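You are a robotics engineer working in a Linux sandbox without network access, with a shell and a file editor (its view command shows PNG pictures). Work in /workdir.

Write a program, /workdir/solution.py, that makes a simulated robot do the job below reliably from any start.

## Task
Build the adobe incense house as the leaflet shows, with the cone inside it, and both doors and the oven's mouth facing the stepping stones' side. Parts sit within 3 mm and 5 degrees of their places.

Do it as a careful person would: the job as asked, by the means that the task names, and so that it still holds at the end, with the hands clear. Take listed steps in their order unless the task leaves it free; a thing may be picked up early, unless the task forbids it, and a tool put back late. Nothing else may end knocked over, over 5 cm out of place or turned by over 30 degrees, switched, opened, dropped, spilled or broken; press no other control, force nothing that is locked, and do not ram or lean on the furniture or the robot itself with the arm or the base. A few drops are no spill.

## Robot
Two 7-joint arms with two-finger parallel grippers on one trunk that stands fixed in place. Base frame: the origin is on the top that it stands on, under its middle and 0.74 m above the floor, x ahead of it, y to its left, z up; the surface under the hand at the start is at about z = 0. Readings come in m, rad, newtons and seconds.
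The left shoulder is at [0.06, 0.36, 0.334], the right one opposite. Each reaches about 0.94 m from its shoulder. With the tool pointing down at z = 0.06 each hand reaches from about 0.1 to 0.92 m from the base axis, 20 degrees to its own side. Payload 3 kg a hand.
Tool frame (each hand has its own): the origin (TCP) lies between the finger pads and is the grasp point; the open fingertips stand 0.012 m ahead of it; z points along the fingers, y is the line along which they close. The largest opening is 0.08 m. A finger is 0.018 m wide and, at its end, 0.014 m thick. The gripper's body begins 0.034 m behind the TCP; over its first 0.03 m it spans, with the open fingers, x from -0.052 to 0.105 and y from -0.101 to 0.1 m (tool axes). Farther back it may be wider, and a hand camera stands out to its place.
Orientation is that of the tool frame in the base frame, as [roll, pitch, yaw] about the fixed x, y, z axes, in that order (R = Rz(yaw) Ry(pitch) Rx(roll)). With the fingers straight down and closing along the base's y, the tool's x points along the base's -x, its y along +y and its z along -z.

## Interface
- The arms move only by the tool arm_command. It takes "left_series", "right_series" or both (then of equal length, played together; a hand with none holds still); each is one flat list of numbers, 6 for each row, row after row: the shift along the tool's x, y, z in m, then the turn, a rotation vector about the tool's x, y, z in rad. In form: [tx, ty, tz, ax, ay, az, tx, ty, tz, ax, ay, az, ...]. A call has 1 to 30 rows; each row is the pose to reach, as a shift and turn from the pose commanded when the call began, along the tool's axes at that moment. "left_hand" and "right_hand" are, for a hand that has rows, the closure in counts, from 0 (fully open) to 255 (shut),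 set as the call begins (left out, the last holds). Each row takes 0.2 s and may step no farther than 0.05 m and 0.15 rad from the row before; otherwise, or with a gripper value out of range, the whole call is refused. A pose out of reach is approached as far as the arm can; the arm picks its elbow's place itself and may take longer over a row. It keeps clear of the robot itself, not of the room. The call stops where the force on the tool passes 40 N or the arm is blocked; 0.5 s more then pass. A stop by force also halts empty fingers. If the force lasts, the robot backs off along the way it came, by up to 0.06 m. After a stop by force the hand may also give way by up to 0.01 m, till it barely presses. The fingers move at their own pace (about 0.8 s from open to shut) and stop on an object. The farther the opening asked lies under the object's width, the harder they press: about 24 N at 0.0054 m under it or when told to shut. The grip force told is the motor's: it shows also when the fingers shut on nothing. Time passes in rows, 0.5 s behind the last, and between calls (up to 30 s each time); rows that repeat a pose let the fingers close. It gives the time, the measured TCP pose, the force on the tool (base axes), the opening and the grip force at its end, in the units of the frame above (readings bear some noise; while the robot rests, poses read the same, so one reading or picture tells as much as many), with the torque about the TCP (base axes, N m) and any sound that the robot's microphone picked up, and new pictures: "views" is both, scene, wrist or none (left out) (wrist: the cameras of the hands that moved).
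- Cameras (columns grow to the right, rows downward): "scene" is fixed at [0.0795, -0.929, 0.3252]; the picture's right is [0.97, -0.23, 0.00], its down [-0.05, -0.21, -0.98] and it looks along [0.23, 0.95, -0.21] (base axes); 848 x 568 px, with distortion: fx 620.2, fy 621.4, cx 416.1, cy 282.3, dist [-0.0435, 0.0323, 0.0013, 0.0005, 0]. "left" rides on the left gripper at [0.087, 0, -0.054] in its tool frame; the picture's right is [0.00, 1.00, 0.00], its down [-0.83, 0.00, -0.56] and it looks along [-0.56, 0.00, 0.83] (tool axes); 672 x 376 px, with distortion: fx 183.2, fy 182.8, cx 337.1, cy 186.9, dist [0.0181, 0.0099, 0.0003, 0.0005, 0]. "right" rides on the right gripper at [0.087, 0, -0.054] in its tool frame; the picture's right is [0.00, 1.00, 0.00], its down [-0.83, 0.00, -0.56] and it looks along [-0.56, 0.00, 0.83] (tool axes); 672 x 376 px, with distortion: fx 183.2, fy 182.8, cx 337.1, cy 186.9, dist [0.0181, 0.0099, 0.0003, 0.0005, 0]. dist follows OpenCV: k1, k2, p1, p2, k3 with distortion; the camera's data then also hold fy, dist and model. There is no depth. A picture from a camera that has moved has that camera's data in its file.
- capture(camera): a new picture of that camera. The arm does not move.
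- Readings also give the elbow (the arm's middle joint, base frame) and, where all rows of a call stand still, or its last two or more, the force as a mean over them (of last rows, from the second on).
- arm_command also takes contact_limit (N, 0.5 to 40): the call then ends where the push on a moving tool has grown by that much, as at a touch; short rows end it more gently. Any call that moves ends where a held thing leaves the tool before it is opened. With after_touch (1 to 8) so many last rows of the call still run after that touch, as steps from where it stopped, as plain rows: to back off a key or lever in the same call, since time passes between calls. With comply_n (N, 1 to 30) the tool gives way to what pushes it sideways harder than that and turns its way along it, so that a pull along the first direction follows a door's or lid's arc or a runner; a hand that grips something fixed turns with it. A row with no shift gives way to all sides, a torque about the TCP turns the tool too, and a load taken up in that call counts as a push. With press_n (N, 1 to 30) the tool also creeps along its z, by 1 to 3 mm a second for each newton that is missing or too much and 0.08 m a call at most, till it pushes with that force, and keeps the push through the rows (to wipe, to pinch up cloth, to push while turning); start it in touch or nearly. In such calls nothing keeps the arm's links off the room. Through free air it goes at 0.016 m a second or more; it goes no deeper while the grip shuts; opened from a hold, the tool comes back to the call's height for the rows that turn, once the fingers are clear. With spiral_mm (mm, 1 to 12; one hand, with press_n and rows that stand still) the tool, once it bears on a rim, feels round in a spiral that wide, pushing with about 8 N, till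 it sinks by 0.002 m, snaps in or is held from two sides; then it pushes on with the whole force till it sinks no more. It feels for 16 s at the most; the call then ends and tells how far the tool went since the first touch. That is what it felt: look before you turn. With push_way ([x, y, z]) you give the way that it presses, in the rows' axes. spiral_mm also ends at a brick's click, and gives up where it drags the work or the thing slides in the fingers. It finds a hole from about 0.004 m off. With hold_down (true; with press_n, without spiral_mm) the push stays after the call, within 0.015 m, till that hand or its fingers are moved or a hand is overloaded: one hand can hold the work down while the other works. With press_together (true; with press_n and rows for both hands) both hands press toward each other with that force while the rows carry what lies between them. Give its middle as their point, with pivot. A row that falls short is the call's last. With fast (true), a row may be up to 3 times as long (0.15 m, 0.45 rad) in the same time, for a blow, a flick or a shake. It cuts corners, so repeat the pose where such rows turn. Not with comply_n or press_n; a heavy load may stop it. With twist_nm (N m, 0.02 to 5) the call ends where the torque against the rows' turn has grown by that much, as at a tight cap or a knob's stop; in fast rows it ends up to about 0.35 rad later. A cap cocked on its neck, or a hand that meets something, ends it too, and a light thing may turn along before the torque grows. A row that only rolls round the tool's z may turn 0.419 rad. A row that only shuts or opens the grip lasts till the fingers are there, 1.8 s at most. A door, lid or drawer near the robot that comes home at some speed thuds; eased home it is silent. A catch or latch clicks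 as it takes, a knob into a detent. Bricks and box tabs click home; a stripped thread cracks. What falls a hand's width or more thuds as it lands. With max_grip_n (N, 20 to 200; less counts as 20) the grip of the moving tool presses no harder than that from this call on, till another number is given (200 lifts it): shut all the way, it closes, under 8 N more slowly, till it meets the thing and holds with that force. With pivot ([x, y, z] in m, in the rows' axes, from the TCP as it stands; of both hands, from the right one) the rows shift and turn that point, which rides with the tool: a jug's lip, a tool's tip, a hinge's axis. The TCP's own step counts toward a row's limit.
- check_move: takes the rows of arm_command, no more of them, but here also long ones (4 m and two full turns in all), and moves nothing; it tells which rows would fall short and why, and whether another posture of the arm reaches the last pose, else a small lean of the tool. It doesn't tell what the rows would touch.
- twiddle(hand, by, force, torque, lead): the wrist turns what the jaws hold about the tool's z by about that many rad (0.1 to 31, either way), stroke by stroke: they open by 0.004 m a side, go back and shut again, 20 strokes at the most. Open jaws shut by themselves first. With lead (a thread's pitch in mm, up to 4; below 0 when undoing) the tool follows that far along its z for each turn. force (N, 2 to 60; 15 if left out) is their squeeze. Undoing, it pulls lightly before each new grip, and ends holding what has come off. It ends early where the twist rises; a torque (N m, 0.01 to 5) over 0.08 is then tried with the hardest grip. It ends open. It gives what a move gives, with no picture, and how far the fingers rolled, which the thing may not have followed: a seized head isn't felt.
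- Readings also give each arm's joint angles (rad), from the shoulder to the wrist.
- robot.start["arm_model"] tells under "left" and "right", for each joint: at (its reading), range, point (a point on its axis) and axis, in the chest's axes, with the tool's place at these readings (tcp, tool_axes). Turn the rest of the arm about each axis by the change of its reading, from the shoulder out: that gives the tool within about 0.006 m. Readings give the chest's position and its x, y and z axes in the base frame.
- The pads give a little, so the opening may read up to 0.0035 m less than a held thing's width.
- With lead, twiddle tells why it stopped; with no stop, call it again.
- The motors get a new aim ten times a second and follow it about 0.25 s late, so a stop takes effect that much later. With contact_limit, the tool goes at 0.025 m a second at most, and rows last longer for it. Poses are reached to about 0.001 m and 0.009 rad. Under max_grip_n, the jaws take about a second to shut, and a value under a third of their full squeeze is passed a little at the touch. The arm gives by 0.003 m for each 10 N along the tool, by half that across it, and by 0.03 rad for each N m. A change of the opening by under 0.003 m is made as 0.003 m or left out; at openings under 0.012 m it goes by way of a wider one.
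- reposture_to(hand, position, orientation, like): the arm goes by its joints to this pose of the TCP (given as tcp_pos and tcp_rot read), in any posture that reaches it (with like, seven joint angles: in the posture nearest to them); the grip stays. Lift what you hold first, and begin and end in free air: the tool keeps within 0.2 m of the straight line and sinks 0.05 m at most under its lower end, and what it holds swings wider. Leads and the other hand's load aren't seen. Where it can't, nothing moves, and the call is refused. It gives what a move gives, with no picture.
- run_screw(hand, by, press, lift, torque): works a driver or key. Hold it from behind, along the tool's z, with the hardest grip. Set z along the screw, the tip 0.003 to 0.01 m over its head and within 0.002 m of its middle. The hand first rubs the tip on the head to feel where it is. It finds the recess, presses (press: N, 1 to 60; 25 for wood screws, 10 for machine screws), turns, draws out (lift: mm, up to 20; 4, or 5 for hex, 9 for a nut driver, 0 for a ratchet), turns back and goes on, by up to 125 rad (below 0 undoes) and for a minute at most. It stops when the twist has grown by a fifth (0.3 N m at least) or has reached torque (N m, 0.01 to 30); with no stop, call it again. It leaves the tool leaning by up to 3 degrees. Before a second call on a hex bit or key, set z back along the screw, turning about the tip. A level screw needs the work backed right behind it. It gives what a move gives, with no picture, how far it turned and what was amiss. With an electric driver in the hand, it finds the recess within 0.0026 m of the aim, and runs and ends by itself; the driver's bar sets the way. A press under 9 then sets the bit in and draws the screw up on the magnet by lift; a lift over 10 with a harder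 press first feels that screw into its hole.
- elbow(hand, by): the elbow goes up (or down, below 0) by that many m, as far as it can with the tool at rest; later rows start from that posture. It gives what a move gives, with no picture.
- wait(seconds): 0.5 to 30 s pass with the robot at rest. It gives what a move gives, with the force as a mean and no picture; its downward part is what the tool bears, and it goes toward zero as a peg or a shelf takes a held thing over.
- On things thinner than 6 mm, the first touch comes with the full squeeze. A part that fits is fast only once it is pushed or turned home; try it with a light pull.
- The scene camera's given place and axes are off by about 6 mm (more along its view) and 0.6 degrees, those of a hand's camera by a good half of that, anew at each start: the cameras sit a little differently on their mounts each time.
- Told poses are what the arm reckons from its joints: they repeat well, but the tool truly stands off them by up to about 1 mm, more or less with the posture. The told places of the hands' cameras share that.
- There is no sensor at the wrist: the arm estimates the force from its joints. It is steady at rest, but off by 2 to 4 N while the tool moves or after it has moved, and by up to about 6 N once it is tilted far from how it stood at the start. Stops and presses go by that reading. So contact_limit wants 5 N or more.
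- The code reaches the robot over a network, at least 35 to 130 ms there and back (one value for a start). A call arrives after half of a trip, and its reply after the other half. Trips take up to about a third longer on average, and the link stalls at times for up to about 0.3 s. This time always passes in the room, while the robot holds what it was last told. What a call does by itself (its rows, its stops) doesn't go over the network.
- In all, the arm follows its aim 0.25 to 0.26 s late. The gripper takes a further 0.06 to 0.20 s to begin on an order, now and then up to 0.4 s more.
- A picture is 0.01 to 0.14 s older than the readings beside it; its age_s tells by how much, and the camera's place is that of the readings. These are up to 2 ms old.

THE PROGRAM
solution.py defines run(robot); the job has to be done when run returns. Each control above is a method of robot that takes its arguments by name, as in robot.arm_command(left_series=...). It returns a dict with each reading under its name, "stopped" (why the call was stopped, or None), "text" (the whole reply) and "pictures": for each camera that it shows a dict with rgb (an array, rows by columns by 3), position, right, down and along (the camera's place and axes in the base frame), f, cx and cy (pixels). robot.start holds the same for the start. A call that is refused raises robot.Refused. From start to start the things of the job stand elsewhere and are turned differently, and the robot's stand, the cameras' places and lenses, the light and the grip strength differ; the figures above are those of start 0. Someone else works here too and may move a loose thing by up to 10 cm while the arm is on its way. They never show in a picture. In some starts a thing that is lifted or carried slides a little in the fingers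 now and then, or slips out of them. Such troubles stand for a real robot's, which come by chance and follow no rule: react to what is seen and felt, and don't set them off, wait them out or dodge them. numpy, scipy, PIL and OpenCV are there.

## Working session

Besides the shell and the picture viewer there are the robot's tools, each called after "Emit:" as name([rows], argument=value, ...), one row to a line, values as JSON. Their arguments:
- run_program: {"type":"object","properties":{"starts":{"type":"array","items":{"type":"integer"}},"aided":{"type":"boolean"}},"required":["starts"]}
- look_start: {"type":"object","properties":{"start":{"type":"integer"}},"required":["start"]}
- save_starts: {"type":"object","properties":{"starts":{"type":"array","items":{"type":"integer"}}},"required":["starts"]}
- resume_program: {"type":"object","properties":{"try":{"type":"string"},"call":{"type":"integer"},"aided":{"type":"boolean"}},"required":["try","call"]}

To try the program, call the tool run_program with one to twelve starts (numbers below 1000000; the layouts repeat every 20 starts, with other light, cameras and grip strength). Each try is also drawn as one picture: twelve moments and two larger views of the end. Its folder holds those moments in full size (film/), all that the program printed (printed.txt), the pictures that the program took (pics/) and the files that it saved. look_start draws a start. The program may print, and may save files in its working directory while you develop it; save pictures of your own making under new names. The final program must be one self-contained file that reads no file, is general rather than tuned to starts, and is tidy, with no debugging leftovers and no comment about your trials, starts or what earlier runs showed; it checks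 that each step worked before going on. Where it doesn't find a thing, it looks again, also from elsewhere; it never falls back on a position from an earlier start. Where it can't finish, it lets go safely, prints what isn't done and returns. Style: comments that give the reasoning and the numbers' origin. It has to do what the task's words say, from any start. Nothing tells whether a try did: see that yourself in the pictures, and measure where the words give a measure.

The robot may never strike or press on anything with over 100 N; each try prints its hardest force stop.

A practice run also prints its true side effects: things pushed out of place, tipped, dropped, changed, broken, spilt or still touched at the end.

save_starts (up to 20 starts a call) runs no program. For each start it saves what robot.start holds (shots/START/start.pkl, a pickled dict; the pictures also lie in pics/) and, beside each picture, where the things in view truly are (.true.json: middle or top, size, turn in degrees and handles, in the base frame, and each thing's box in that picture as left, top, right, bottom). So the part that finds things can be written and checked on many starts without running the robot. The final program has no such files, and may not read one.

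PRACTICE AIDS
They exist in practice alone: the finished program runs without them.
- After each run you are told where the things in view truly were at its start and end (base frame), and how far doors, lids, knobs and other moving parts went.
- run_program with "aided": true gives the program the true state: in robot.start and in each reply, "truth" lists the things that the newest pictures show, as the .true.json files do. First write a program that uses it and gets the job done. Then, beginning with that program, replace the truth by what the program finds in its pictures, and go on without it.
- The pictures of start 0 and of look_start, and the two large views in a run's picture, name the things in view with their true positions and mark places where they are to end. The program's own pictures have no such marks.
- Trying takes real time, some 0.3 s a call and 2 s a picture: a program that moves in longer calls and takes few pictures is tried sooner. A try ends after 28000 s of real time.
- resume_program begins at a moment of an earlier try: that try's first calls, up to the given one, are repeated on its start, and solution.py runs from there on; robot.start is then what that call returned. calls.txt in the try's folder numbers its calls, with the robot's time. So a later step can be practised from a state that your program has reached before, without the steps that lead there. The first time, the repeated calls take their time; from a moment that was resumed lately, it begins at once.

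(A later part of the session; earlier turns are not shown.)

```bash
cd /workdir && cat src/a_head.py src/b_solids.py src/c_shapes.py
```

```text
import itertools

import cv2
import numpy as np
from scipy import fft, ndimage
from scipy.spatial import ConvexHull
from scipy.spatial.transform import Rotation

MM = 0.001
DEG = np.pi / 180
SIDE = {"left": 1, "right": -1}


# ----------------------------------------------------------------------------
# Poses (4 x 4 matrices, metres)
# ----------------------------------------------------------------------------

def pose(shift=(0, 0, 0), turn=(0, 0, 0)):
    matrix = np.eye(4)
    matrix[:3, :3] = Rotation.from_rotvec(np.array(turn, float)).as_matrix()
    matrix[:3, 3] = shift
    return matrix


def flat_pose(x, y, yaw=0.0, z=0.0):
    return pose((x, y, z), (0, 0, yaw))


def inverse(matrix):
    return np.linalg.inv(matrix)


def apply(matrix, points):
    return np.asarray(points) @ matrix[:3, :3].T + matrix[:3, 3]


def yaw_of(matrix):
    return np.arctan2(matrix[1, 0] - matrix[0, 1], matrix[0, 0] + matrix[1, 1])


def tilt_of(matrix):
    return np.arccos(np.clip(matrix[2, 2], -1, 1))


def wrap(angle, period=2 * np.pi):
    return (angle + period / 2) % period - period / 2


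def unit(vectors):
    return vectors / (np.linalg.norm(vectors, axis=-1, keepdims=True) + 1e-12)


# ----------------------------------------------------------------------------
# Solids. Every shape is a union of convex pieces, which makes outlines, sight
# lines and clearances simple plane tests.
# ----------------------------------------------------------------------------

class Piece:
    """The convex hull of some points (given in mm), in one colour."""

    def __init__(self, points, colour):
        self.points = np.asarray(points, float) * MM
        self.colour = colour
        hull = ConvexHull(self.points)
        self.faces = hull.equations
        self.planes = np.unique(hull.equations.round(6), axis=0)
        face, corner = np.nonzero(hull.neighbors > np.arange(len(hull.neighbors))[:, None])
        self.edge_faces = np.c_[face, hull.neighbors[face, corner]]
        self.edge_ends = np.c_[hull.simplices[face, (corner + 1) % 3],
                               hull.simplices[face, (corner + 2) % 3]]
        self.centre = self.points.mean(0)
        self.radius = np.linalg.norm(self.points - self.centre, axis=1).max()

    def hit(self, eye, rays):
        """Distance along each unit ray to the piece, inf for a miss."""
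        depth = np.full(len(rays), np.inf)
        to_centre = self.centre - eye
        near = to_centre @ to_centre - (rays @ to_centre) ** 2 < self.radius ** 2
        if near.any():
            slope = rays[near] @ self.planes[:, :3].T
            slope[slope == 0] = 1e-12
            reach = -(self.planes[:, :3] @ eye + self.planes[:, 3]) / slope
            enter = np.where(slope < 0, reach, 0).max(1)
            leave = np.where(slope > 0, reach, np.inf).min(1)
            depth[near] = np.where(enter < leave, enter, np.inf)
        return depth

    def outline(self, eye):
        """Edges between faces that look toward the eye and faces that look away."""
        lit = self.faces[:, :3] @ eye + self.faces[:, 3] > 0
        ends = self.edge_ends[lit[self.edge_faces[:, 0]] != lit[self.edge_faces[:, 1]]]
        start, end = self.points[ends[:, 0]], self.points[ends[:, 1]]
        outward = unit(np.cross(end - start, start - eye))
        return start, end, outward * np.sign((outward * (start - self.centre)).sum(1))[:, None]


class Mark:
    """The rim of a hole or a patch: a line (mm) on a surface of the given colour.

    Seen from outside, the hole or patch lies to the left of the line."""

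    def __init__(self, line, facing, colour):
        line = np.asarray(line, float) * MM
        self.start, self.end, self.colour = line[:-1], line[1:], colour
        self.facing = np.broadcast_to(facing, line.shape)[:-1]

    def outline(self, eye):
        # Under 12 degrees a rim is too foreshortened to be measured.
        seen = (unit(eye - self.start) * self.facing).sum(1) > 0.2
        start, end = self.start[seen], self.end[seen]
        return start, end, unit(np.cross(self.facing[seen], end - start))


def block(xs, ys, zs, colour, rounding=0.0):
    low, high = np.array([xs, ys, zs], float).T
    ball = unit(np.array([d for d in itertools.product((0, 1), repeat=3) if any(d)], float))
    points = []
    for signs in itertools.product((-1, 1), repeat=3):
        corner = (low + high) / 2 + np.array(signs) * ((high - low) / 2 - rounding)
        points.append(corner + ball * signs * rounding)
    return Piece(np.vstack(points), colour)


def circle(x, y, z, radius, sides=32):
    angles = np.linspace(0, 2 * np.pi, sides + 1)
    return np.c_[x + radius * np.cos(angles), y + radius * np.sin(angles), np.full(sides + 1, z)]


def rectangle(x, y, z, length, width):
    corners = [(-1, -1), (1, -1), (1, 1), (-1, 1), (-1, -1)]
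    return np.array([(x + a * length / 2, y + b * width / 2, z) for a, b in corners])


def turned(profile, colour, x=0.0, y=0.0, sides=32):
    """A body of revolution from (radius, height) pairs."""
    return Piece(np.vstack([circle(x, y, z, r, sides) for r, z in profile]), colour)


class Shape:
    def __init__(self, pieces, marks=()):
        self.pieces, self.marks = list(pieces), list(marks)
        self.points = np.vstack([piece.points for piece in self.pieces])
        self.low, self.high = self.points.min(0), self.points.max(0)
        self.centre = (self.low + self.high) / 2
        self.radius = np.linalg.norm(self.points - self.centre, axis=1).max()


class Thing:
    """A shape at a pose in the base frame."""

    def __init__(self, name, shape, at):
        self.name, self.shape, self.at = name, shape, at

    @property
    def centre(self):
        return apply(self.at, self.shape.centre)

    def moved(self, at):
        return Thing(self.name, self.shape, at)


def cast(things, eye, rays):
    """For each ray the distance to the first thing, that thing's index and its colour there."""
    depth = np.full(len(rays), np.inf)
    index = np.full(len(rays), -1)
    colour = np.full(len(rays), "", object)
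    for number, thing in enumerate(things):
        to_centre = thing.centre - eye
        near = np.nonzero(to_centre @ to_centre - (rays @ to_centre) ** 2 < thing.shape.radius ** 2)[0]
        if not len(near):
            continue
        own_eye, own_rays = apply(inverse(thing.at), eye), rays[near] @ thing.at[:3, :3]
        for piece in thing.shape.pieces:
            reach = piece.hit(own_eye, own_rays)
            first = reach < depth[near]
            depth[near[first]], index[near[first]], colour[near[first]] = reach[first], number, piece.colour
    return depth, index, colour


# ----------------------------------------------------------------------------
# The kit. Sizes (mm) are measured on the parts. Each part's frame has its origin under
# its middle and its axes as they lie in the finished house: x along the plinth toward
# the oven's end, -y toward the stepping stones.
# ----------------------------------------------------------------------------

UP = (0, 0, 1)
HOUSE_AT, OVEN_AT, CACTUS_AT = (-36, 14), (66, -30), (68, 34)
STONES = [(-60.5, -37), (-52, -49), (-35, -55.7), (-17, -54.7), (1.5, -51.7), (19.5, -53.7)]
BLOCK_AT, SPIGOT_AT = (-18, 0), (27, 4)


def rod(start, end, radius, colour):
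    ball = np.vstack([circle(0, 0, radius * np.sin(a), radius * np.cos(a), 12) for a in np.linspace(-1.3, 1.3, 6)])
    return Piece(np.vstack([ball + start, ball + end]), colour)


def teal_panel(xs, zs, y):
    """A painted door or window, standing 1 mm out of a front face."""
    rim = [(xs[a], y - 1, zs[b]) for a, b in ((0, 0), (1, 0), (1, 1), (0, 1), (0, 0))]
    return block(xs, (y - 1, y + 1), zs, "teal"), Mark(rim, (0, -1, 0), "adobe")


def make_plinth():
    x, y = HOUSE_AT
    rims = [rectangle(x, y - 33, 14, 71.6, 11.6), rectangle(x, y + 33, 14, 51.6, 11.6),
            rectangle(x - 51, y, 14, 11.6, 31.6), rectangle(x + 51, y, 14, 11.6, 31.6),
            circle(x, y, 14, 16.8), circle(*OVEN_AT, 14, 21.8), circle(*CACTUS_AT, 14, 13.8)]
    stones = [turned([(6, 13), (6, 14.3)], "tile", *at, sides=12) for at in STONES]
    return Shape([block((-105, 105), (-68, 68), (0, 14), "sand", 1.5)] + stones,
                 [Mark(rim, UP, "sand") for rim in rims])


def make_long_wall(half_tab, panels=()):
    """A wall on a 6 mm tab, with three notches for the beams."""
    pieces = [block((-56, 56), (-5, 5), (6, 47), "adobe", 1.8), block((-half_tab, half_tab), (-5, 5), (0, 12), "adobe", 0.5)]
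    pieces += [block(xs, (-5, 5), (36, 66.7), "adobe", 1.8) for xs in ((-56, -31.8), (-20.5, -5.7), (5.7, 20.5), (31.8, 56))]
    return Shape(pieces + [piece for piece, _ in panels], [rim for _, rim in panels])


def make_room():
    panels = [teal_panel((-13.3, -2.5), (1.5, 20.5), -18), teal_panel((5, 13.7), (11.5, 19.7), -18)]
    return Shape([block((-21, 21), (-18, 18), (0, 32.5), "adobe", 1.7)] + [piece for piece, _ in panels],
                 [rim for _, rim in panels])


def make_oven():
    def radius(z):
        return 20.9 * np.sqrt(1 - (np.maximum(z - 17, 0) / 23.1) ** 2)

    heights = np.r_[0, 17 + 23.1 * np.sin(np.linspace(0, 1.5, 9))]
    arch = np.linspace(0, np.pi, 13)
    x, z = np.r_[7.3, 7.3 * np.cos(arch), -7.3], np.r_[10, 17.5 + 7.3 * np.sin(arch), 10]
    rim = np.c_[x, -np.sqrt(radius(z) ** 2 - x ** 2), z]
    # From above the lit sill shows through the foot of the mouth; only the top is always black.
    dark = Piece([(a, -radius(c) * depth, c) for a, c in ((-6, 18), (6, 18), (-3.5, 23.5), (3.5, 23.5))
                  for depth in (0.85, 1.005)], "soot")
    return Shape([turned(list(zip(radius(heights), heights)), "cream"), dark], [Mark(rim, unit(rim * (1, 1, 0)), "cream")])


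def make_cactus():
    pieces = [turned([(12.2, 0), (12.9, 1), (12.9, 20.4)], "tile"), rod((0, 0, 15), (0, 0, 62.3), 6.5, "green")]
    for x, elbow, top in ((12.8, 43.3, 55.4), (-12.8, 36.3, 48.2)):
        pieces += [rod((0, 0, elbow), (x, 0, elbow), 3.7, "green"), rod((x, 0, elbow), (x, 0, top), 3.7, "green")]
    return Shape(pieces)


SHAPES = {
    "plinth": make_plinth(),
    "holder": Shape([turned([(15.1, 0), (16.1, 1), (16.1, 14.8), (15.1, 15.8)], "blue")],
                    [Mark(circle(0, 0, 15.8, 8.4), UP, "blue")]),
    "cone": Shape([turned([(7.3, 0), (7.3, 17.3), (1.3, 32)], "char")]),
    "door wall": make_long_wall(35, [teal_panel((-33, -10.5), (8.5, 42), -5), teal_panel((14.5, 34), (20.5, 39.7), -5)]),
    "plain wall": make_long_wall(25),
    "short wall": Shape([block((-27, 27), (-5, 5), (6, 66.7), "adobe", 1.8), block((-15, 15), (-5, 5), (0, 12), "adobe", 0.5)]),
    "beam": Shape([block((-52, 52), (-5, 5), (0, 10), "timber", (1.2, 2.6, 2.6))]),
    "roof": Shape([block((-45, 45), (-27, 27), (0, 6.6), "tile", 1.8), block((-27, -9), (-9, 9), (3, 20.6), "tile", 1.2),
                   turned([(6, 3), (6, 14.7), (5, 15.7)], "tile", *SPIGOT_AT)],
                  [Mark(circle(*SPIGOT_AT, 15.7, 3), UP, "tile")]),
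    "room": make_room(),
    "chimney": Shape([turned([(9.8, 0), (10.5, 1), (11.1, 12.2), (9.7, 19.8)], "cream"),
                      turned([(9.7, 19.8), (10.2, 23), (10.7, 26)], "cream")], [Mark(circle(0, 0, 26, 6.8), UP, "cream")]),
    "oven": make_oven(),
    "cactus": make_cactus(),
    # What the walls and the beams dry on.
    "rack": Shape([block((-69.7, 69.7), (-64, 64), (0, 15.3), "sand", 0.8)]),
    "board": Shape([block((-42, 42), (-55, 55), (0, 6), "sand", 0.5)]
                   + [block((x - 5, x + 5), (-55, 55), (0, 14), "sand", 0.5) for x in (-30, 30)]),
    # The tall things near the kit: leaflets on their stands, and a neighbouring kit's steel tube.
    "leaflet": Shape([Piece([(x, y, z) for y in (-210, 210) for x, z in ((0, 0), (135, 265), (193, 0))], "cream")]),
    "barrel": Shape([turned([(25.5, 0), (25.5, 16), (18, 21)], "steel", sides=16),
                     turned([(18, 0), (18, 100)], "steel", sides=16),
                     turned([(14, 90), (14, 100.05)], "bore", sides=16)],
                    [Mark(circle(0, 0, 100, 14.5), UP, "steel")]),
}

# The hand in the tool frame: the data sheet's outline, divided up as the cameras show it.
FINGER = Shape([block((-9.3, 9.3), (0, 14.3), (-8, 12), "hand"),
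                Piece([(x, y, z) for x in (-10.5, 10.5) for y, z in ((6, -8), (15, -8), (27, -34), (14, -34))], "hand"),
                block((-10.5, 10.5), (0, 27), (-36, -27), "hand")])
PALM = Shape([block((-31, 31), (-101, 101), (-105, -34), "hand", 6)])
FITTINGS = Shape([block((-52, -25), (-22, 22), (-90, -42), "hand"), block((72, 110), (-16, 16), (-88, -48), "hand"),
                  block((25, 80), (-12, 12), (-110, -62), "hand"),
                  turned([(50, -105), (62, -130), (62, -300)], "hand", sides=12)])
# Three corners of a finger's dark pad, as the hand's own camera sees them.
PAD_CORNERS = np.array([(8.8, 9.3, 8.7), (8.8, 9.4, -5.4), (-8.8, 8.4, -6.25)])

SHOULDER = {hand: np.array([0.06, 0.36 * side]) for hand, side in SIDE.items()}
ARM_FOOT = Shape([turned([(74, 0), (70, 60), (58, 140)], "robot", sides=16), turned([(60, 0), (62, 400)], "robot", sides=16),
                  Piece([(x, y * s, z) for s in (-1, 1) for x, y, z in ((0, 74, 0), (-130, 95, 0), (-130, 50, 90), (0, 55, 110))], "robot")])
MAST = Thing("robot", Shape([Piece(np.vstack([circle(0, 0, 0, 36, 12), circle(-90, 0, 400, 36, 12)]), "robot")]), np.eye(4))
BODY = [MAST] + [Thing("robot", ARM_FOOT, flat_pose(*at)) for at in SHOULDER.values()]
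# The controller keeps a hand about 30 mm off the arms' feet and shoulders.
ARM_SPACE = Shape([turned([(92, 0), (92, 160)], "robot", sides=24), turned([(92, 160), (118, 260), (118, 400)], "robot", sides=16)])
KEEP_OUT = [MAST] + [Thing("robot", ARM_SPACE, flat_pose(*at)) for at in SHOULDER.values()]


def hand_things(tool, opening):
    """The palm and the two fingers."""
    return [Thing("hand", PALM, tool), Thing("hand", FINGER, tool @ flat_pose(0, opening / 2)),
            Thing("hand", FINGER, tool @ flat_pose(0, -opening / 2, np.pi))]


def make(kind, at):
    return Thing(kind, SHAPES[kind], at)
```

```bash
cd /workdir && cat src/d_view.py src/e_find.py
```

```text
# ----------------------------------------------------------------------------
# Pictures, and fitting shapes to their edges
# ----------------------------------------------------------------------------

TONE_AXES = np.array([[1, 0, -1], [-0.5, 1, -0.5], [1 / 3, 1 / 3, 1 / 3]], np.float32)
# The range of warmth, greenness and brightness that each material shows, in light and shade.
COLOURS = {
    "table": ((-0.15, 0.06), (-0.05, 0.05), (-0.9, 0.5)),
    "cream": ((0.055, 0.26), (-0.04, 0.06), (-0.8, 2.0)),
    "sand": ((0.24, 0.57), (0.012, 0.12), (-0.7, 1.2)),
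    "adobe": ((0.54, 1.15), (0.005, 0.13), (-1.3, 0.5)),
    "tile": ((0.72, 1.45), (-0.17, -0.022), (-1.5, 0.3)),
    "timber": ((0.32, 1.0), (-0.06, 0.055), (-1.6, -0.2)),
    "char": ((0.1, 0.85), (-0.18, 0.03), (-3.5, -0.62)),
    "soot": ((-0.5, 1.0), (-0.4, 0.3), (-4.0, -1.0)),
    "bore": ((-0.1, 0.2), (-0.08, 0.1), (-3.5, -0.22)),
    "blue": ((-2.2, -0.4), (-0.25, 0.13), (-2.2, 0.4)),
    "teal": ((-2.0, -0.05), (0.14, 0.9), (-1.8, 0.3)),
    "green": ((-0.1, 0.55), (0.18, 1.2), (-1.8, 0.3)),
}


def membership(colour, tones):
    """How well tones fit a material: 1 well inside its ranges, a half on their borders."""
    share = 1.0
    for axis, (bounds, softness) in enumerate(zip(COLOURS[colour], (0.025, 0.025, 0.15))):
        for bound, sign in zip(bounds, (1, -1)):
            share = share * np.clip(0.5 + sign * (tones[..., axis] - bound) / (softness + 0.15 * abs(bound)), 0, 1)
    return share


def tool_pose(reply, hand):
    return pose(reply[hand + "_tcp_pos"], Rotation.from_euler("xyz", reply[hand + "_tcp_rot"]).as_rotvec())


class Mount:
    """Where a hand camera sits on its tool: as told at the start, and a correction to that.

    Camera poses are reckoned from the tool's reading, so that what is seen and what is
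    commanded share one and the same error of the arm."""

    def __init__(self, start, hand):
        picture = start["pictures"][hand]
        axes = np.c_[picture["right"], picture["down"], picture["along"]]
        self.told = inverse(tool_pose(start, hand)) @ pose(picture["position"], Rotation.from_matrix(axes).as_rotvec())
        self.error = np.eye(4)


class View:
    def __init__(self, reply, hand, mount):
        picture = reply["pictures"][hand]
        self.hand, self.mount = hand, mount
        self.rgb = picture["rgb"]
        self.focal = np.array([picture["f"], picture.get("fy", picture["f"])])
        self.middle = np.array([picture["cx"], picture["cy"]])
        self.distortion = np.array(picture.get("dist", np.zeros(5)), float)
        self.tool = tool_pose(reply, hand)
        self.opening = reply[hand + "_grip_width"]
        self.tones = self.measure_tones()

    def measure_tones(self):
        """Warmth, greenness and brightness of each pixel, as logarithms against the table's grey.

        This takes out the camera's colour cast and exposure. The table is the coolest
        large surface in the room."""
        smooth = cv2.GaussianBlur(self.rgb.astype(np.float32), (0, 0), 0.8)
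        pixels = np.mgrid[4:smooth.shape[1]:8, 4:smooth.shape[0]:8].reshape(2, -1).T
        rays = self.rays(pixels)
        spots = self.eye + rays * (self.eye[2] / np.maximum(-rays[:, 2:], 1e-3))
        chosen = (spots[:, 0] > -0.1) & (spots[:, 0] < 0.7) & (np.abs(spots[:, 1]) < 0.6)
        chosen &= cast(BODY + hand_things(self.tool, self.opening), self.eye, rays)[1] < 0
        colours = smooth[pixels[:, 1], pixels[:, 0]][chosen if chosen.sum() > 50 else slice(None)] + 1
        warmth = np.log(colours[:, 0] / colours[:, 2])
        grey = np.median(colours[warmth > -0.5] if (warmth > -0.5).any() else colours, axis=0)
        centre = np.percentile(np.maximum(warmth, -0.3), 12)
        for _ in range(3):
            near = np.abs(warmth - centre) < 0.035
            if near.any():
                centre, grey = np.median(warmth[near]), np.median(colours[near], axis=0)
        self.grey = grey
        return np.log(smooth / grey + 0.05).astype(np.float32) @ TONE_AXES.T

    @property
    def camera(self):
        return self.tool @ self.mount.told @ self.mount.error

    @property
    def eye(self):
        return self.camera[:3, 3]

    def project(self, points):
        """Pixels of base-frame points; far outside the picture for those behind the camera."""
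        local = apply(inverse(self.camera), points)
        flat = np.clip(local[..., :2] / np.maximum(local[..., 2:], 1e-4), -4, 4)
        flat[local[..., 2] < 0.005] = 4
        x, y = flat[..., 0], flat[..., 1]
        k1, k2, p1, p2, k3 = self.distortion
        r2 = np.minimum(x * x + y * y, 5.0)
        radial = 1 + r2 * (k1 + r2 * (k2 + r2 * k3))
        bent = np.stack([x * radial + 2 * p1 * x * y + p2 * (r2 + 2 * x * x),
                         y * radial + p1 * (r2 + 2 * y * y) + 2 * p2 * x * y], -1)
        return bent * self.focal + self.middle

    def rays(self, pixels):
        flat = (np.asarray(pixels, float).reshape(-1, 1, 2) - self.middle) / self.focal
        flat = cv2.undistortPoints(flat, np.eye(3), self.distortion).reshape(-1, 2)
        return unit(np.c_[flat, np.ones(len(flat))]) @ self.camera[:3, :3].T

    def inside(self, pixels, margin=0):
        size = np.array(self.rgb.shape[1::-1])
        return ((pixels >= margin) & (pixels <= size - 1 - margin)).all(-1)


def sample(image, pixels):
    """Bilinear values of an image at an array of pixels, zero outside it."""
    flat = pixels.reshape(-1, 2).astype(np.float32)
    count = len(flat)
    flat = np.resize(flat, (count // 1024 + 1, 1024, 2))
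    values = cv2.remap(image, flat, None, cv2.INTER_LINEAR).reshape(-1, *image.shape[2:])
    return values[:count].reshape(pixels.shape[:-1] + image.shape[2:])


def visible_outline(view, thing, others, spacing=3.0):
    """Points about `spacing` pixels apart on those edges of a thing that the view shows.

    Gives the points, a direction along the edge and one away from the material (all in the
    thing's frame) and the material's colour."""
    eye = apply(inverse(thing.at), view.eye)
    pixel = 1 / view.focal[0]
    found = []
    for number, item in enumerate(thing.shape.pieces + thing.shape.marks):
        start, end, outward = item.outline(eye)
        if not len(start):
            continue
        middle = (start + end) / 2 - eye
        length = np.linalg.norm(np.cross(end - start, unit(middle)), axis=1) / np.linalg.norm(middle, axis=1)
        total = np.r_[0, np.cumsum(length / pixel)]
        stations = np.arange(spacing / 2, total[-1], spacing)
        edge = np.searchsorted(total, stations) - 1
        share = (stations - total[edge]) / (total[edge + 1] - total[edge])
        found.append((start[edge] + share[:, None] * (end - start)[edge], unit(end - start)[edge], outward[edge],
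                      np.full(len(edge), item.colour, object), np.full(len(edge), isinstance(item, Mark)),
                      np.full(len(edge), number)))
    if not found:
        return [np.zeros((0, 3))] * 3 + [np.zeros(0, object), np.zeros(0, bool), np.zeros(0, int)]
    found = [np.concatenate(column) for column in zip(*found)]
    found = [column[view.inside(view.project(apply(thing.at, found[0])), 4)] for column in found]
    points, _, outward, _, is_mark, _ = found
    distance = np.linalg.norm(points - eye, axis=1)
    scene = [thing] + others + BODY + hand_things(view.tool, view.opening)
    keep = np.ones(len(points), bool)
    for offset in (-2.0, 1.0, 3.0):
        rays = unit(apply(thing.at, points + outward * (offset * pixel * distance)[:, None]) - view.eye)
        depth, index, _ = cast(scene, view.eye, rays)
        if offset < 0:
            keep &= (index == 0) & (~is_mark | (depth > distance - 5 * MM))
        else:
            # Beside an outline there has to be background, not more of the same thing.
            keep &= np.where(index == 0, is_mark | (depth > distance + 15 * MM), depth > distance - 2 * MM)
    return [column[keep] for column in found]


# Brightness, and two colour differences that count 2.5 times as much: shadows change
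# brightness alone, the edge of a part nearly always changes colour too.
EDGE_AXES = np.array([[1 / 3, 1 / 3, 1 / 3], [1.25, -1.25, 0], [0.625, 0.625, -1.25]], np.float32)


def measure_edges(view, thing, outline, reach):
    """Look across each outline point, `reach` pixels either way, for the likeliest edge."""
    points, along, outward, colours, is_mark, _ = outline
    pixels = view.project(apply(thing.at, points))
    tangent = unit(view.project(apply(thing.at, points + along * 1e-4)) - pixels)
    normal = tangent[:, ::-1] * (1, -1)
    normal *= np.sign((normal * (view.project(apply(thing.at, points + outward * 1e-4)) - pixels)).sum(1))[:, None]
    steps = np.arange(-reach - 3, reach + 3.1, 0.5)
    line = pixels[:, None] + normal[:, None] * steps[:, None]
    image = view.rgb.astype(np.float32)
    profile = sum(sample(image, line + tangent[:, None] * side) for side in (-1, 0, 1)) / 3
    change = (profile[:, 4:] - profile[:, :-4]) @ EDGE_AXES.T
    steps, line = steps[2:-2], line[:, 2:-2]
    slope = np.linalg.norm(change, axis=2)
    strength = slope / (ndimage.uniform_filter1d(profile.mean(2), 9, axis=1)[:, 2:-2] + 30)
    score = np.minimum(strength, 0.25) * np.exp(-0.5 * (steps / reach) ** 2)
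    score *= view.inside(line, 2) & (strength > 0.04) & (np.abs(steps) <= reach)
    score *= (slope >= np.roll(slope, 1, 1)) & (slope > np.roll(slope, -1, 1))
    score[is_mark] *= change[is_mark, :, 0] + 0.3 * change[is_mark, :, 1] < 0
    for colour in set(colours) & set(COLOURS):
        own = colours == colour
        score[own] *= 0.25 + membership(colour, sample(view.tones, line[own] - 2 * normal[own, None]))
    score[colours == "pad"] *= change[colours == "pad", :, 0] > 12
    best = np.clip(score.argmax(1), 1, len(steps) - 2)
    rows = np.arange(len(best))
    before, peak, after = (slope[rows, best + k] for k in (-1, 0, 1))
    offset = steps[best] + 0.25 * (after - before) / np.maximum(2 * peak - before - after, 1e-6)
    weight = np.minimum(strength[rows, best] / 0.15, 1) * (score[rows, best] > 0)
    return normal, pixels + normal * np.where(weight > 0, offset, 0)[:, None], weight


class Freedom:
    """Things that may move together, about the axes of a frame, by about the given spreads."""

    def __init__(self, things, frame, shifts, turns):
        self.things, self.frame = list(things), frame.copy()
        self.spread = np.r_[shifts, turns].astype(float) + 1e-7
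        self.total = np.zeros(6)

    def move(self, step):
        change = self.frame @ pose(step[:3], step[3:]) @ inverse(self.frame)
        self.frame = change @ self.frame
        for thing in self.things:
            thing.at = change @ thing.at
        self.total += step


def pad_outline(view):
    """Points on the four clean edges of each dark finger pad, in the tool frame."""
    tip, heel, far_heel = PAD_CORNERS * MM + (0, view.opening / 2, 0)
    inward = np.array([0, -6 * MM, 0])
    edges = [(tip + inward, tip, (0, 0, 1)), (tip, heel, (0, 1, 0)),
             (heel, far_heel, (0, 1, 0)), (far_heel, far_heel + inward, (0, 0, -1))]
    columns = [], [], []
    for (start, end, outward), side in itertools.product(np.array(edges), (1, -1)):
        for share in np.linspace(0.2, 0.8, 8):
            for column, value in zip(columns, (start + share * (end - start), unit(end - start), outward)):
                column.append(value * (1, side, 1))
    count = len(columns[0])
    return [np.array(column) for column in columns] + [np.full(count, "pad", object), np.zeros(count, bool), np.zeros(count, int)]


def fit(views, freedoms, others=(), reaches=(8, 4, 2.5, 2), mount_spread=None):
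    """Move the things till their outlines lie on the pictures' edges (robust Gauss-Newton).

    With mount_spread the camera's mount is solved for too, tied to the tool by the finger pads.
    Each freedom is left with `seen` (outline points in view), `support` (the share of them
    that lie on an edge) and `sigma` (how well each of its axes is fixed)."""
    things = [thing for freedom in freedoms for thing in freedom.things]
    calibrating = mount_spread is not None
    spread = np.concatenate([f.spread for f in freedoms] + [mount_spread] * calibrating)
    total = np.concatenate([f.total for f in freedoms] + [np.zeros(6)] * calibrating)
    for reach in reaches:
        batches = []
        for view in views:
            outlines = [(number, thing, visible_outline(view, thing, [t for t in things + list(others) if t is not thing]))
                        for number, freedom in enumerate(freedoms) for thing in freedom.things]
            if calibrating:
                outlines.append((None, Thing("pads", None, view.tool), pad_outline(view)))
            batches += [(view, number, thing, outline[0], *measure_edges(view, thing, outline, reach))
                        for number, thing, outline in outlines if len(outline[0])]
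        for softness in (1.0, 0.5, 0.3, 0.3):
            normal_matrix, pull = np.diag(spread ** -2.0), -total / spread ** 2
            tally = np.zeros((len(freedoms), 2))
            for view, number, thing, points, normal, target, weight in batches:
                world, camera = apply(thing.at, points), view.camera
                miss = ((target - view.project(world)) * normal).sum(1)
                local = apply(inverse(camera), world)
                scaled = normal * view.focal / local[:, 2:]
                gradient = np.c_[scaled, -(scaled * local[:, :2]).sum(1) / local[:, 2]]
                rows = np.zeros((len(points), len(spread) // 6, 6))
                if number is not None:
                    frame = freedoms[number].frame
                    own = gradient @ camera[:3, :3].T @ frame[:3, :3]
                    rows[:, number] = np.c_[own, np.cross(apply(inverse(frame), world), own)]
                    tally[number] += len(points), ((weight > 0) & (np.abs(miss) < 1.3)).sum()
                if calibrating:
                    rows[:, -1] = -np.c_[gradient, np.cross(local, gradient)]
                rows = rows.reshape(len(points), -1)
                # Neighbouring points err together, so each counts as good to one pixel only.
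                trust = weight / (1 + (miss / max(reach * softness, 0.6)) ** 2) ** 2
                # Blur and glare make a whole outline look up to 0.6 pixels fatter or thinner, which
                # must not be taken for a change of distance.
                lever, inertia = rows.T @ trust, trust.sum() + 0.6 ** -2
                normal_matrix += (rows.T * trust) @ rows - np.outer(lever, lever) / inertia
                pull += rows.T @ (trust * miss) - lever * (trust @ miss) / inertia
            step = np.linalg.solve(normal_matrix, pull)
            total += step
            for freedom, own_step in zip(freedoms, step.reshape(-1, 6)):
                freedom.move(own_step)
            if calibrating:
                views[0].mount.error = views[0].mount.error @ pose(step[-6:-3], step[-3:])
    sigmas = np.sqrt(np.diag(np.linalg.inv(normal_matrix))).reshape(-1, 6)
    for freedom, (seen, matched), sigma in zip(freedoms, tally, sigmas):
        freedom.seen, freedom.support, freedom.sigma = seen, matched / max(seen, 1), sigma




# ----------------------------------------------------------------------------
# Finding things
# ----------------------------------------------------------------------------

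# A patch is there if this share of it has its colour: the doors are thin teal frames.
PATCH_SHARE = {"teal": 0.04, "soot": 0.15}


class Overview:
    """A view redrawn without distortion, so that a level plane maps to it by a homography."""

    def __init__(self, view):
        self.view = view
        self.lens = np.array([[view.focal[0], 0, view.middle[0]], [0, view.focal[1], view.middle[1]], [0, 0, 1]])
        self.size = view.rgb.shape[1::-1]
        self.tones = cv2.undistort(view.tones, self.lens, view.distortion)
        self.filled = cv2.undistort(np.ones(view.rgb.shape[:2], np.float32), self.lens, view.distortion) > 0.99
        self.covers = {}

    def cover(self, things):
        """A picture of the height at which each sight line meets one of these things."""
        view, (width, height) = self.view, self.size
        pixels = np.mgrid[:height // 4, :width // 4][::-1].reshape(2, -1).T * 4 + 1.5
        rays = unit(np.c_[(pixels - view.middle) / view.focal, np.ones(len(pixels))]) @ view.camera[:3, :3].T
        depth = np.full(len(rays), np.inf)
        for thing in things + BODY + hand_things(view.tool, view.opening):
            key = id(thing.shape), thing.at.tobytes()
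            if key not in self.covers:
                self.covers[key] = cast([thing], view.eye, rays)[0].astype(np.float32)
            depth = np.minimum(depth, self.covers[key])
        heights = np.where(np.isfinite(depth), view.eye[2] + rays[:, 2] * np.minimum(depth, 9), -1)
        heights = ndimage.maximum_filter(np.where(rays[:, 2] < -0.1, heights, 1).reshape(height // 4, width // 4), 3)
        return np.where(self.filled, cv2.resize(heights, self.size, interpolation=cv2.INTER_NEAREST), 1).astype(np.float32)

    def level(self, image, xs, ys, z, outside):
        """What the image shows at the cells of a level grid."""
        grid = np.array([[xs[1] - xs[0], 0, xs[0]], [0, ys[1] - ys[0], ys[0]], [0, 0, z], [0, 0, 1]])
        homography = self.lens @ inverse(self.view.camera)[:3] @ grid
        return cv2.warpPerspective(image, homography, (len(xs), len(ys)), None,
                                   cv2.INTER_LINEAR | cv2.WARP_INVERSE_MAP, borderValue=outside)


def section(things, z, half, cell):
    """The colours of some things where a level plane cuts them, on a square grid of cells."""
    axis = np.arange(-half, half + 1) * cell
    points = np.stack(np.broadcast_arrays(axis[None], axis[:, None], z), -1)
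    colours = np.full(points.shape[:2], "", "U8")
    for thing in things:
        own = apply(inverse(thing.at), points)
        for piece in thing.shape.pieces:
            near = ((own >= piece.points.min(0)) & (own <= piece.points.max(0))).all(-1)
            near[near] = (own[near] @ piece.planes[:, :3].T + piece.planes[:, 3]).max(1) < 0
            colours[near] = piece.colour
    return colours


def propose(overviews, things, others, area, turns, count=3):
    """The likeliest places (score, pose) in an area (x0, x1, y0, y1) for a rigid group of things.

    A point inside a thing has its colour from every side; a point just beside it has
    another colour from at least one side. Level sections are scored that way at every
    place and turn."""
    points = np.vstack([apply(thing.at, thing.shape.points) for thing in things])
    radius = np.linalg.norm(points[:, :2], axis=1).max()
    cell = 3 * MM if radius < 80 * MM else 5 * MM
    half = int((radius + 10 * MM) / cell) + 1
    xs, ys = (np.arange(low - half * cell, high + half * cell, cell) for low, high in (area[:2], area[2:]))
    covers = [overview.cover(others) for overview in overviews]
    size = [fft.next_fast_len(len(axis), True) for axis in (ys, xs)]
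    maps, layers = {}, []
    for z in points[:, 2].min() + np.ptp(points[:, 2]) * np.array([0.18, 0.3, 0.65, 0.95]):
        weights = []
        for overview, cover in zip(overviews, covers):
            eye, along = overview.view.eye, overview.view.camera[:3, 2]
            dx, dy, dz = np.float32(xs - eye[0])[None], np.float32(ys - eye[1])[:, None], z - eye[2]
            clear = (overview.level(cover, xs, ys, z, 1) < z) & (dx * along[0] + dy * along[1] + dz * along[2] > 0.01)
            weights.append(clear * 0.3 ** 2 / np.maximum(dx ** 2 + dy ** 2 + dz ** 2, 0.15 ** 2))
        weights = np.float32(weights)
        # The section is cut three times finer than the grid, so that thin things keep their weight.
        colours = section(things, z, 3 * half + 1, cell / 3)
        for colour in sorted(set(np.unique(colours)) & set(COLOURS)):
            if colour not in maps:
                maps[colour] = [np.float32(membership(colour, overview.tones)) for overview in overviews]
            shares = np.array([overview.level(image, xs, ys, z, 0) for overview, image in zip(overviews, maps[colour])])
            inside = (shares * weights).sum(0) / (weights.sum(0) + 0.15 * np.sqrt(len(overviews)))
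            beside = np.where(weights.any(0), 1 - np.where(weights > 0, shares, 1).min(0), 0.7)
            away = ndimage.distance_transform_edt(colours != colour) * cell / 3
            masks = [cv2.blur(np.float32(mask), (3, 3)) for mask in (away == 0, (away > 2 * MM) & (away < 9 * MM))]
            share = (away == 0).sum() / np.isin(colours, list(COLOURS)).sum()
            layers.append((min(1, 0.15 + share), fft.rfft2(np.float32([inside, beside]), size), masks))
    best = np.zeros((len(ys) - 2 * half, len(xs) - 2 * half))
    best_turn = np.zeros_like(best)
    for turn in turns:
        matrix = cv2.getRotationMatrix2D((3 * half + 1.0,) * 2, -turn / DEG, 1)
        total = 0
        for weight, spectra, masks in layers:
            kernels = np.array([cv2.warpAffine(mask, matrix, mask.shape)[1::3, 1::3] for mask in masks])
            kernels /= kernels.sum((1, 2), keepdims=True) + 1e-6
            means = fft.irfft2(spectra * fft.rfft2(kernels, size).conj(), size)
            total = total + weight * np.log(means[:, :best.shape[0], :best.shape[1]].prod(0) + 0.1)
        total = np.exp(total / sum(layer[0] for layer in layers)) - 0.1
        best_turn[total > best] = turn
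        best = np.maximum(best, total)
    found = []
    for _ in range(count):
        row, column = np.unravel_index(best.argmax(), best.shape)
        found.append((best[row, column], flat_pose(xs[column + half], ys[row + half], best_turn[row, column])))
        cv2.circle(best, (int(column), int(row)), half, 0, -1)
    return found


def colour_match(views, things, others):
    """For each colour of the things: how many pixels should show it, and the share that do."""
    tally = {}
    for view in views:
        pixels = view.project(np.vstack([apply(thing.at, thing.shape.points) for thing in things]))
        low, high = np.maximum(pixels.min(0), 1), np.minimum(pixels.max(0), np.array(view.rgb.shape[1::-1]) - 2)
        if (high - low).min() < 2:
            continue
        step = max(1.0, np.sqrt(np.prod(high - low) / 2500))
        pixels = np.mgrid[low[0]:high[0]:step, low[1]:high[1]:step].reshape(2, -1).T
        _, index, colours = cast(things + others + BODY + hand_things(view.tool, view.opening), view.eye, view.rays(pixels))
        own = (index >= 0) & (index < len(things))
        for colour in set(colours[own]) & set(COLOURS):
            shares = membership(colour, sample(view.tones, pixels[own & (colours == colour)]))
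            tally[colour] = tally.get(colour, 0) + np.array([len(shares), shares.sum()]) * step ** 2
    return {colour: (area, matched / area) for colour, (area, matched) in tally.items()}


def nearest_views(views, things, others, count):
    """The views that show the most of the things' outlines."""
    centre = np.mean([thing.centre for thing in things], axis=0)
    views = [view for view in views if view.inside(view.project(centre), -60)]
    shown = [sum(len(visible_outline(view, thing, others, 6)[0]) for thing in things) for view in views]
    return [views[number] for number in np.argsort(shown)[::-1][:count] if shown[number] > 2]


def settle(views, things, others, slack=5 * MM, reaches=(6, 4, 2.5, 2)):
    """Fit a group that rests on something level; gives the share of its outline that is borne out."""
    freedom = Freedom(things, flat_pose(*things[0].centre[:2]), (slack, slack, 0.6 * MM), (0, 0, 8 * DEG))
    if views:
        fit(views, [freedom], others, reaches)
    return freedom.support if views and freedom.seen >= 12 else 0.0


def locate(overviews, things, others, area, turns, sketch=None, count=5):
    """The group at its best-supported place in the area, and that support.

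    The true place has at least 70 % of its outline on edges; look-alikes stay well under that."""
    views = [overview.view for overview in overviews]
    best = None, 0.0
    proposals = propose(overviews, sketch or things, others, area, turns, count)
    for score, at in proposals:
        if score < max(0.2, 0.65 * proposals[0][0]) or best[1] > 0.75:
            break
        trial = [thing.moved(at @ thing.at) for thing in things]
        support = settle(nearest_views(views, trial, others, 5), trial, others)
        if support > best[1]:
            best = trial, support
    return best


def heading_margin(views, thing, others, ways):
    """Turn the thing to the best of so many headings that look alike; gives the lead of that one.

    A door's teal or the mouth's black counts for a heading where it shows and against it where
    it is missing. Without such a patch the outline decides, point by point."""
    turns = np.arange(ways) * 2 * np.pi / ways
    patches = {piece.colour for piece in thing.shape.pieces} & set(PATCH_SHARE)
    scores = np.zeros(ways)
    for number, turn in enumerate(turns):
        trial = thing.moved(thing.at @ flat_pose(0, 0, turn))
        if patches:
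            scores[number] = sum(area * (share - PATCH_SHARE[colour])
                                 for colour, (area, share) in colour_match(views, [trial], others).items() if colour in patches)
            continue
        for view in views:
            outline = visible_outline(view, trial, others, 1.5)
            if len(outline[0]):
                scores[number] += (measure_edges(view, trial, outline, 1.5)[2] - 0.4) @ np.where(outline[4], 1, 0.4)
    best = scores.argmax()
    thing.at = thing.at @ flat_pose(0, 0, turns[best])
    return scores[best] - scores[np.abs(wrap(turns - turns[best])) > 45 * DEG].max()
```

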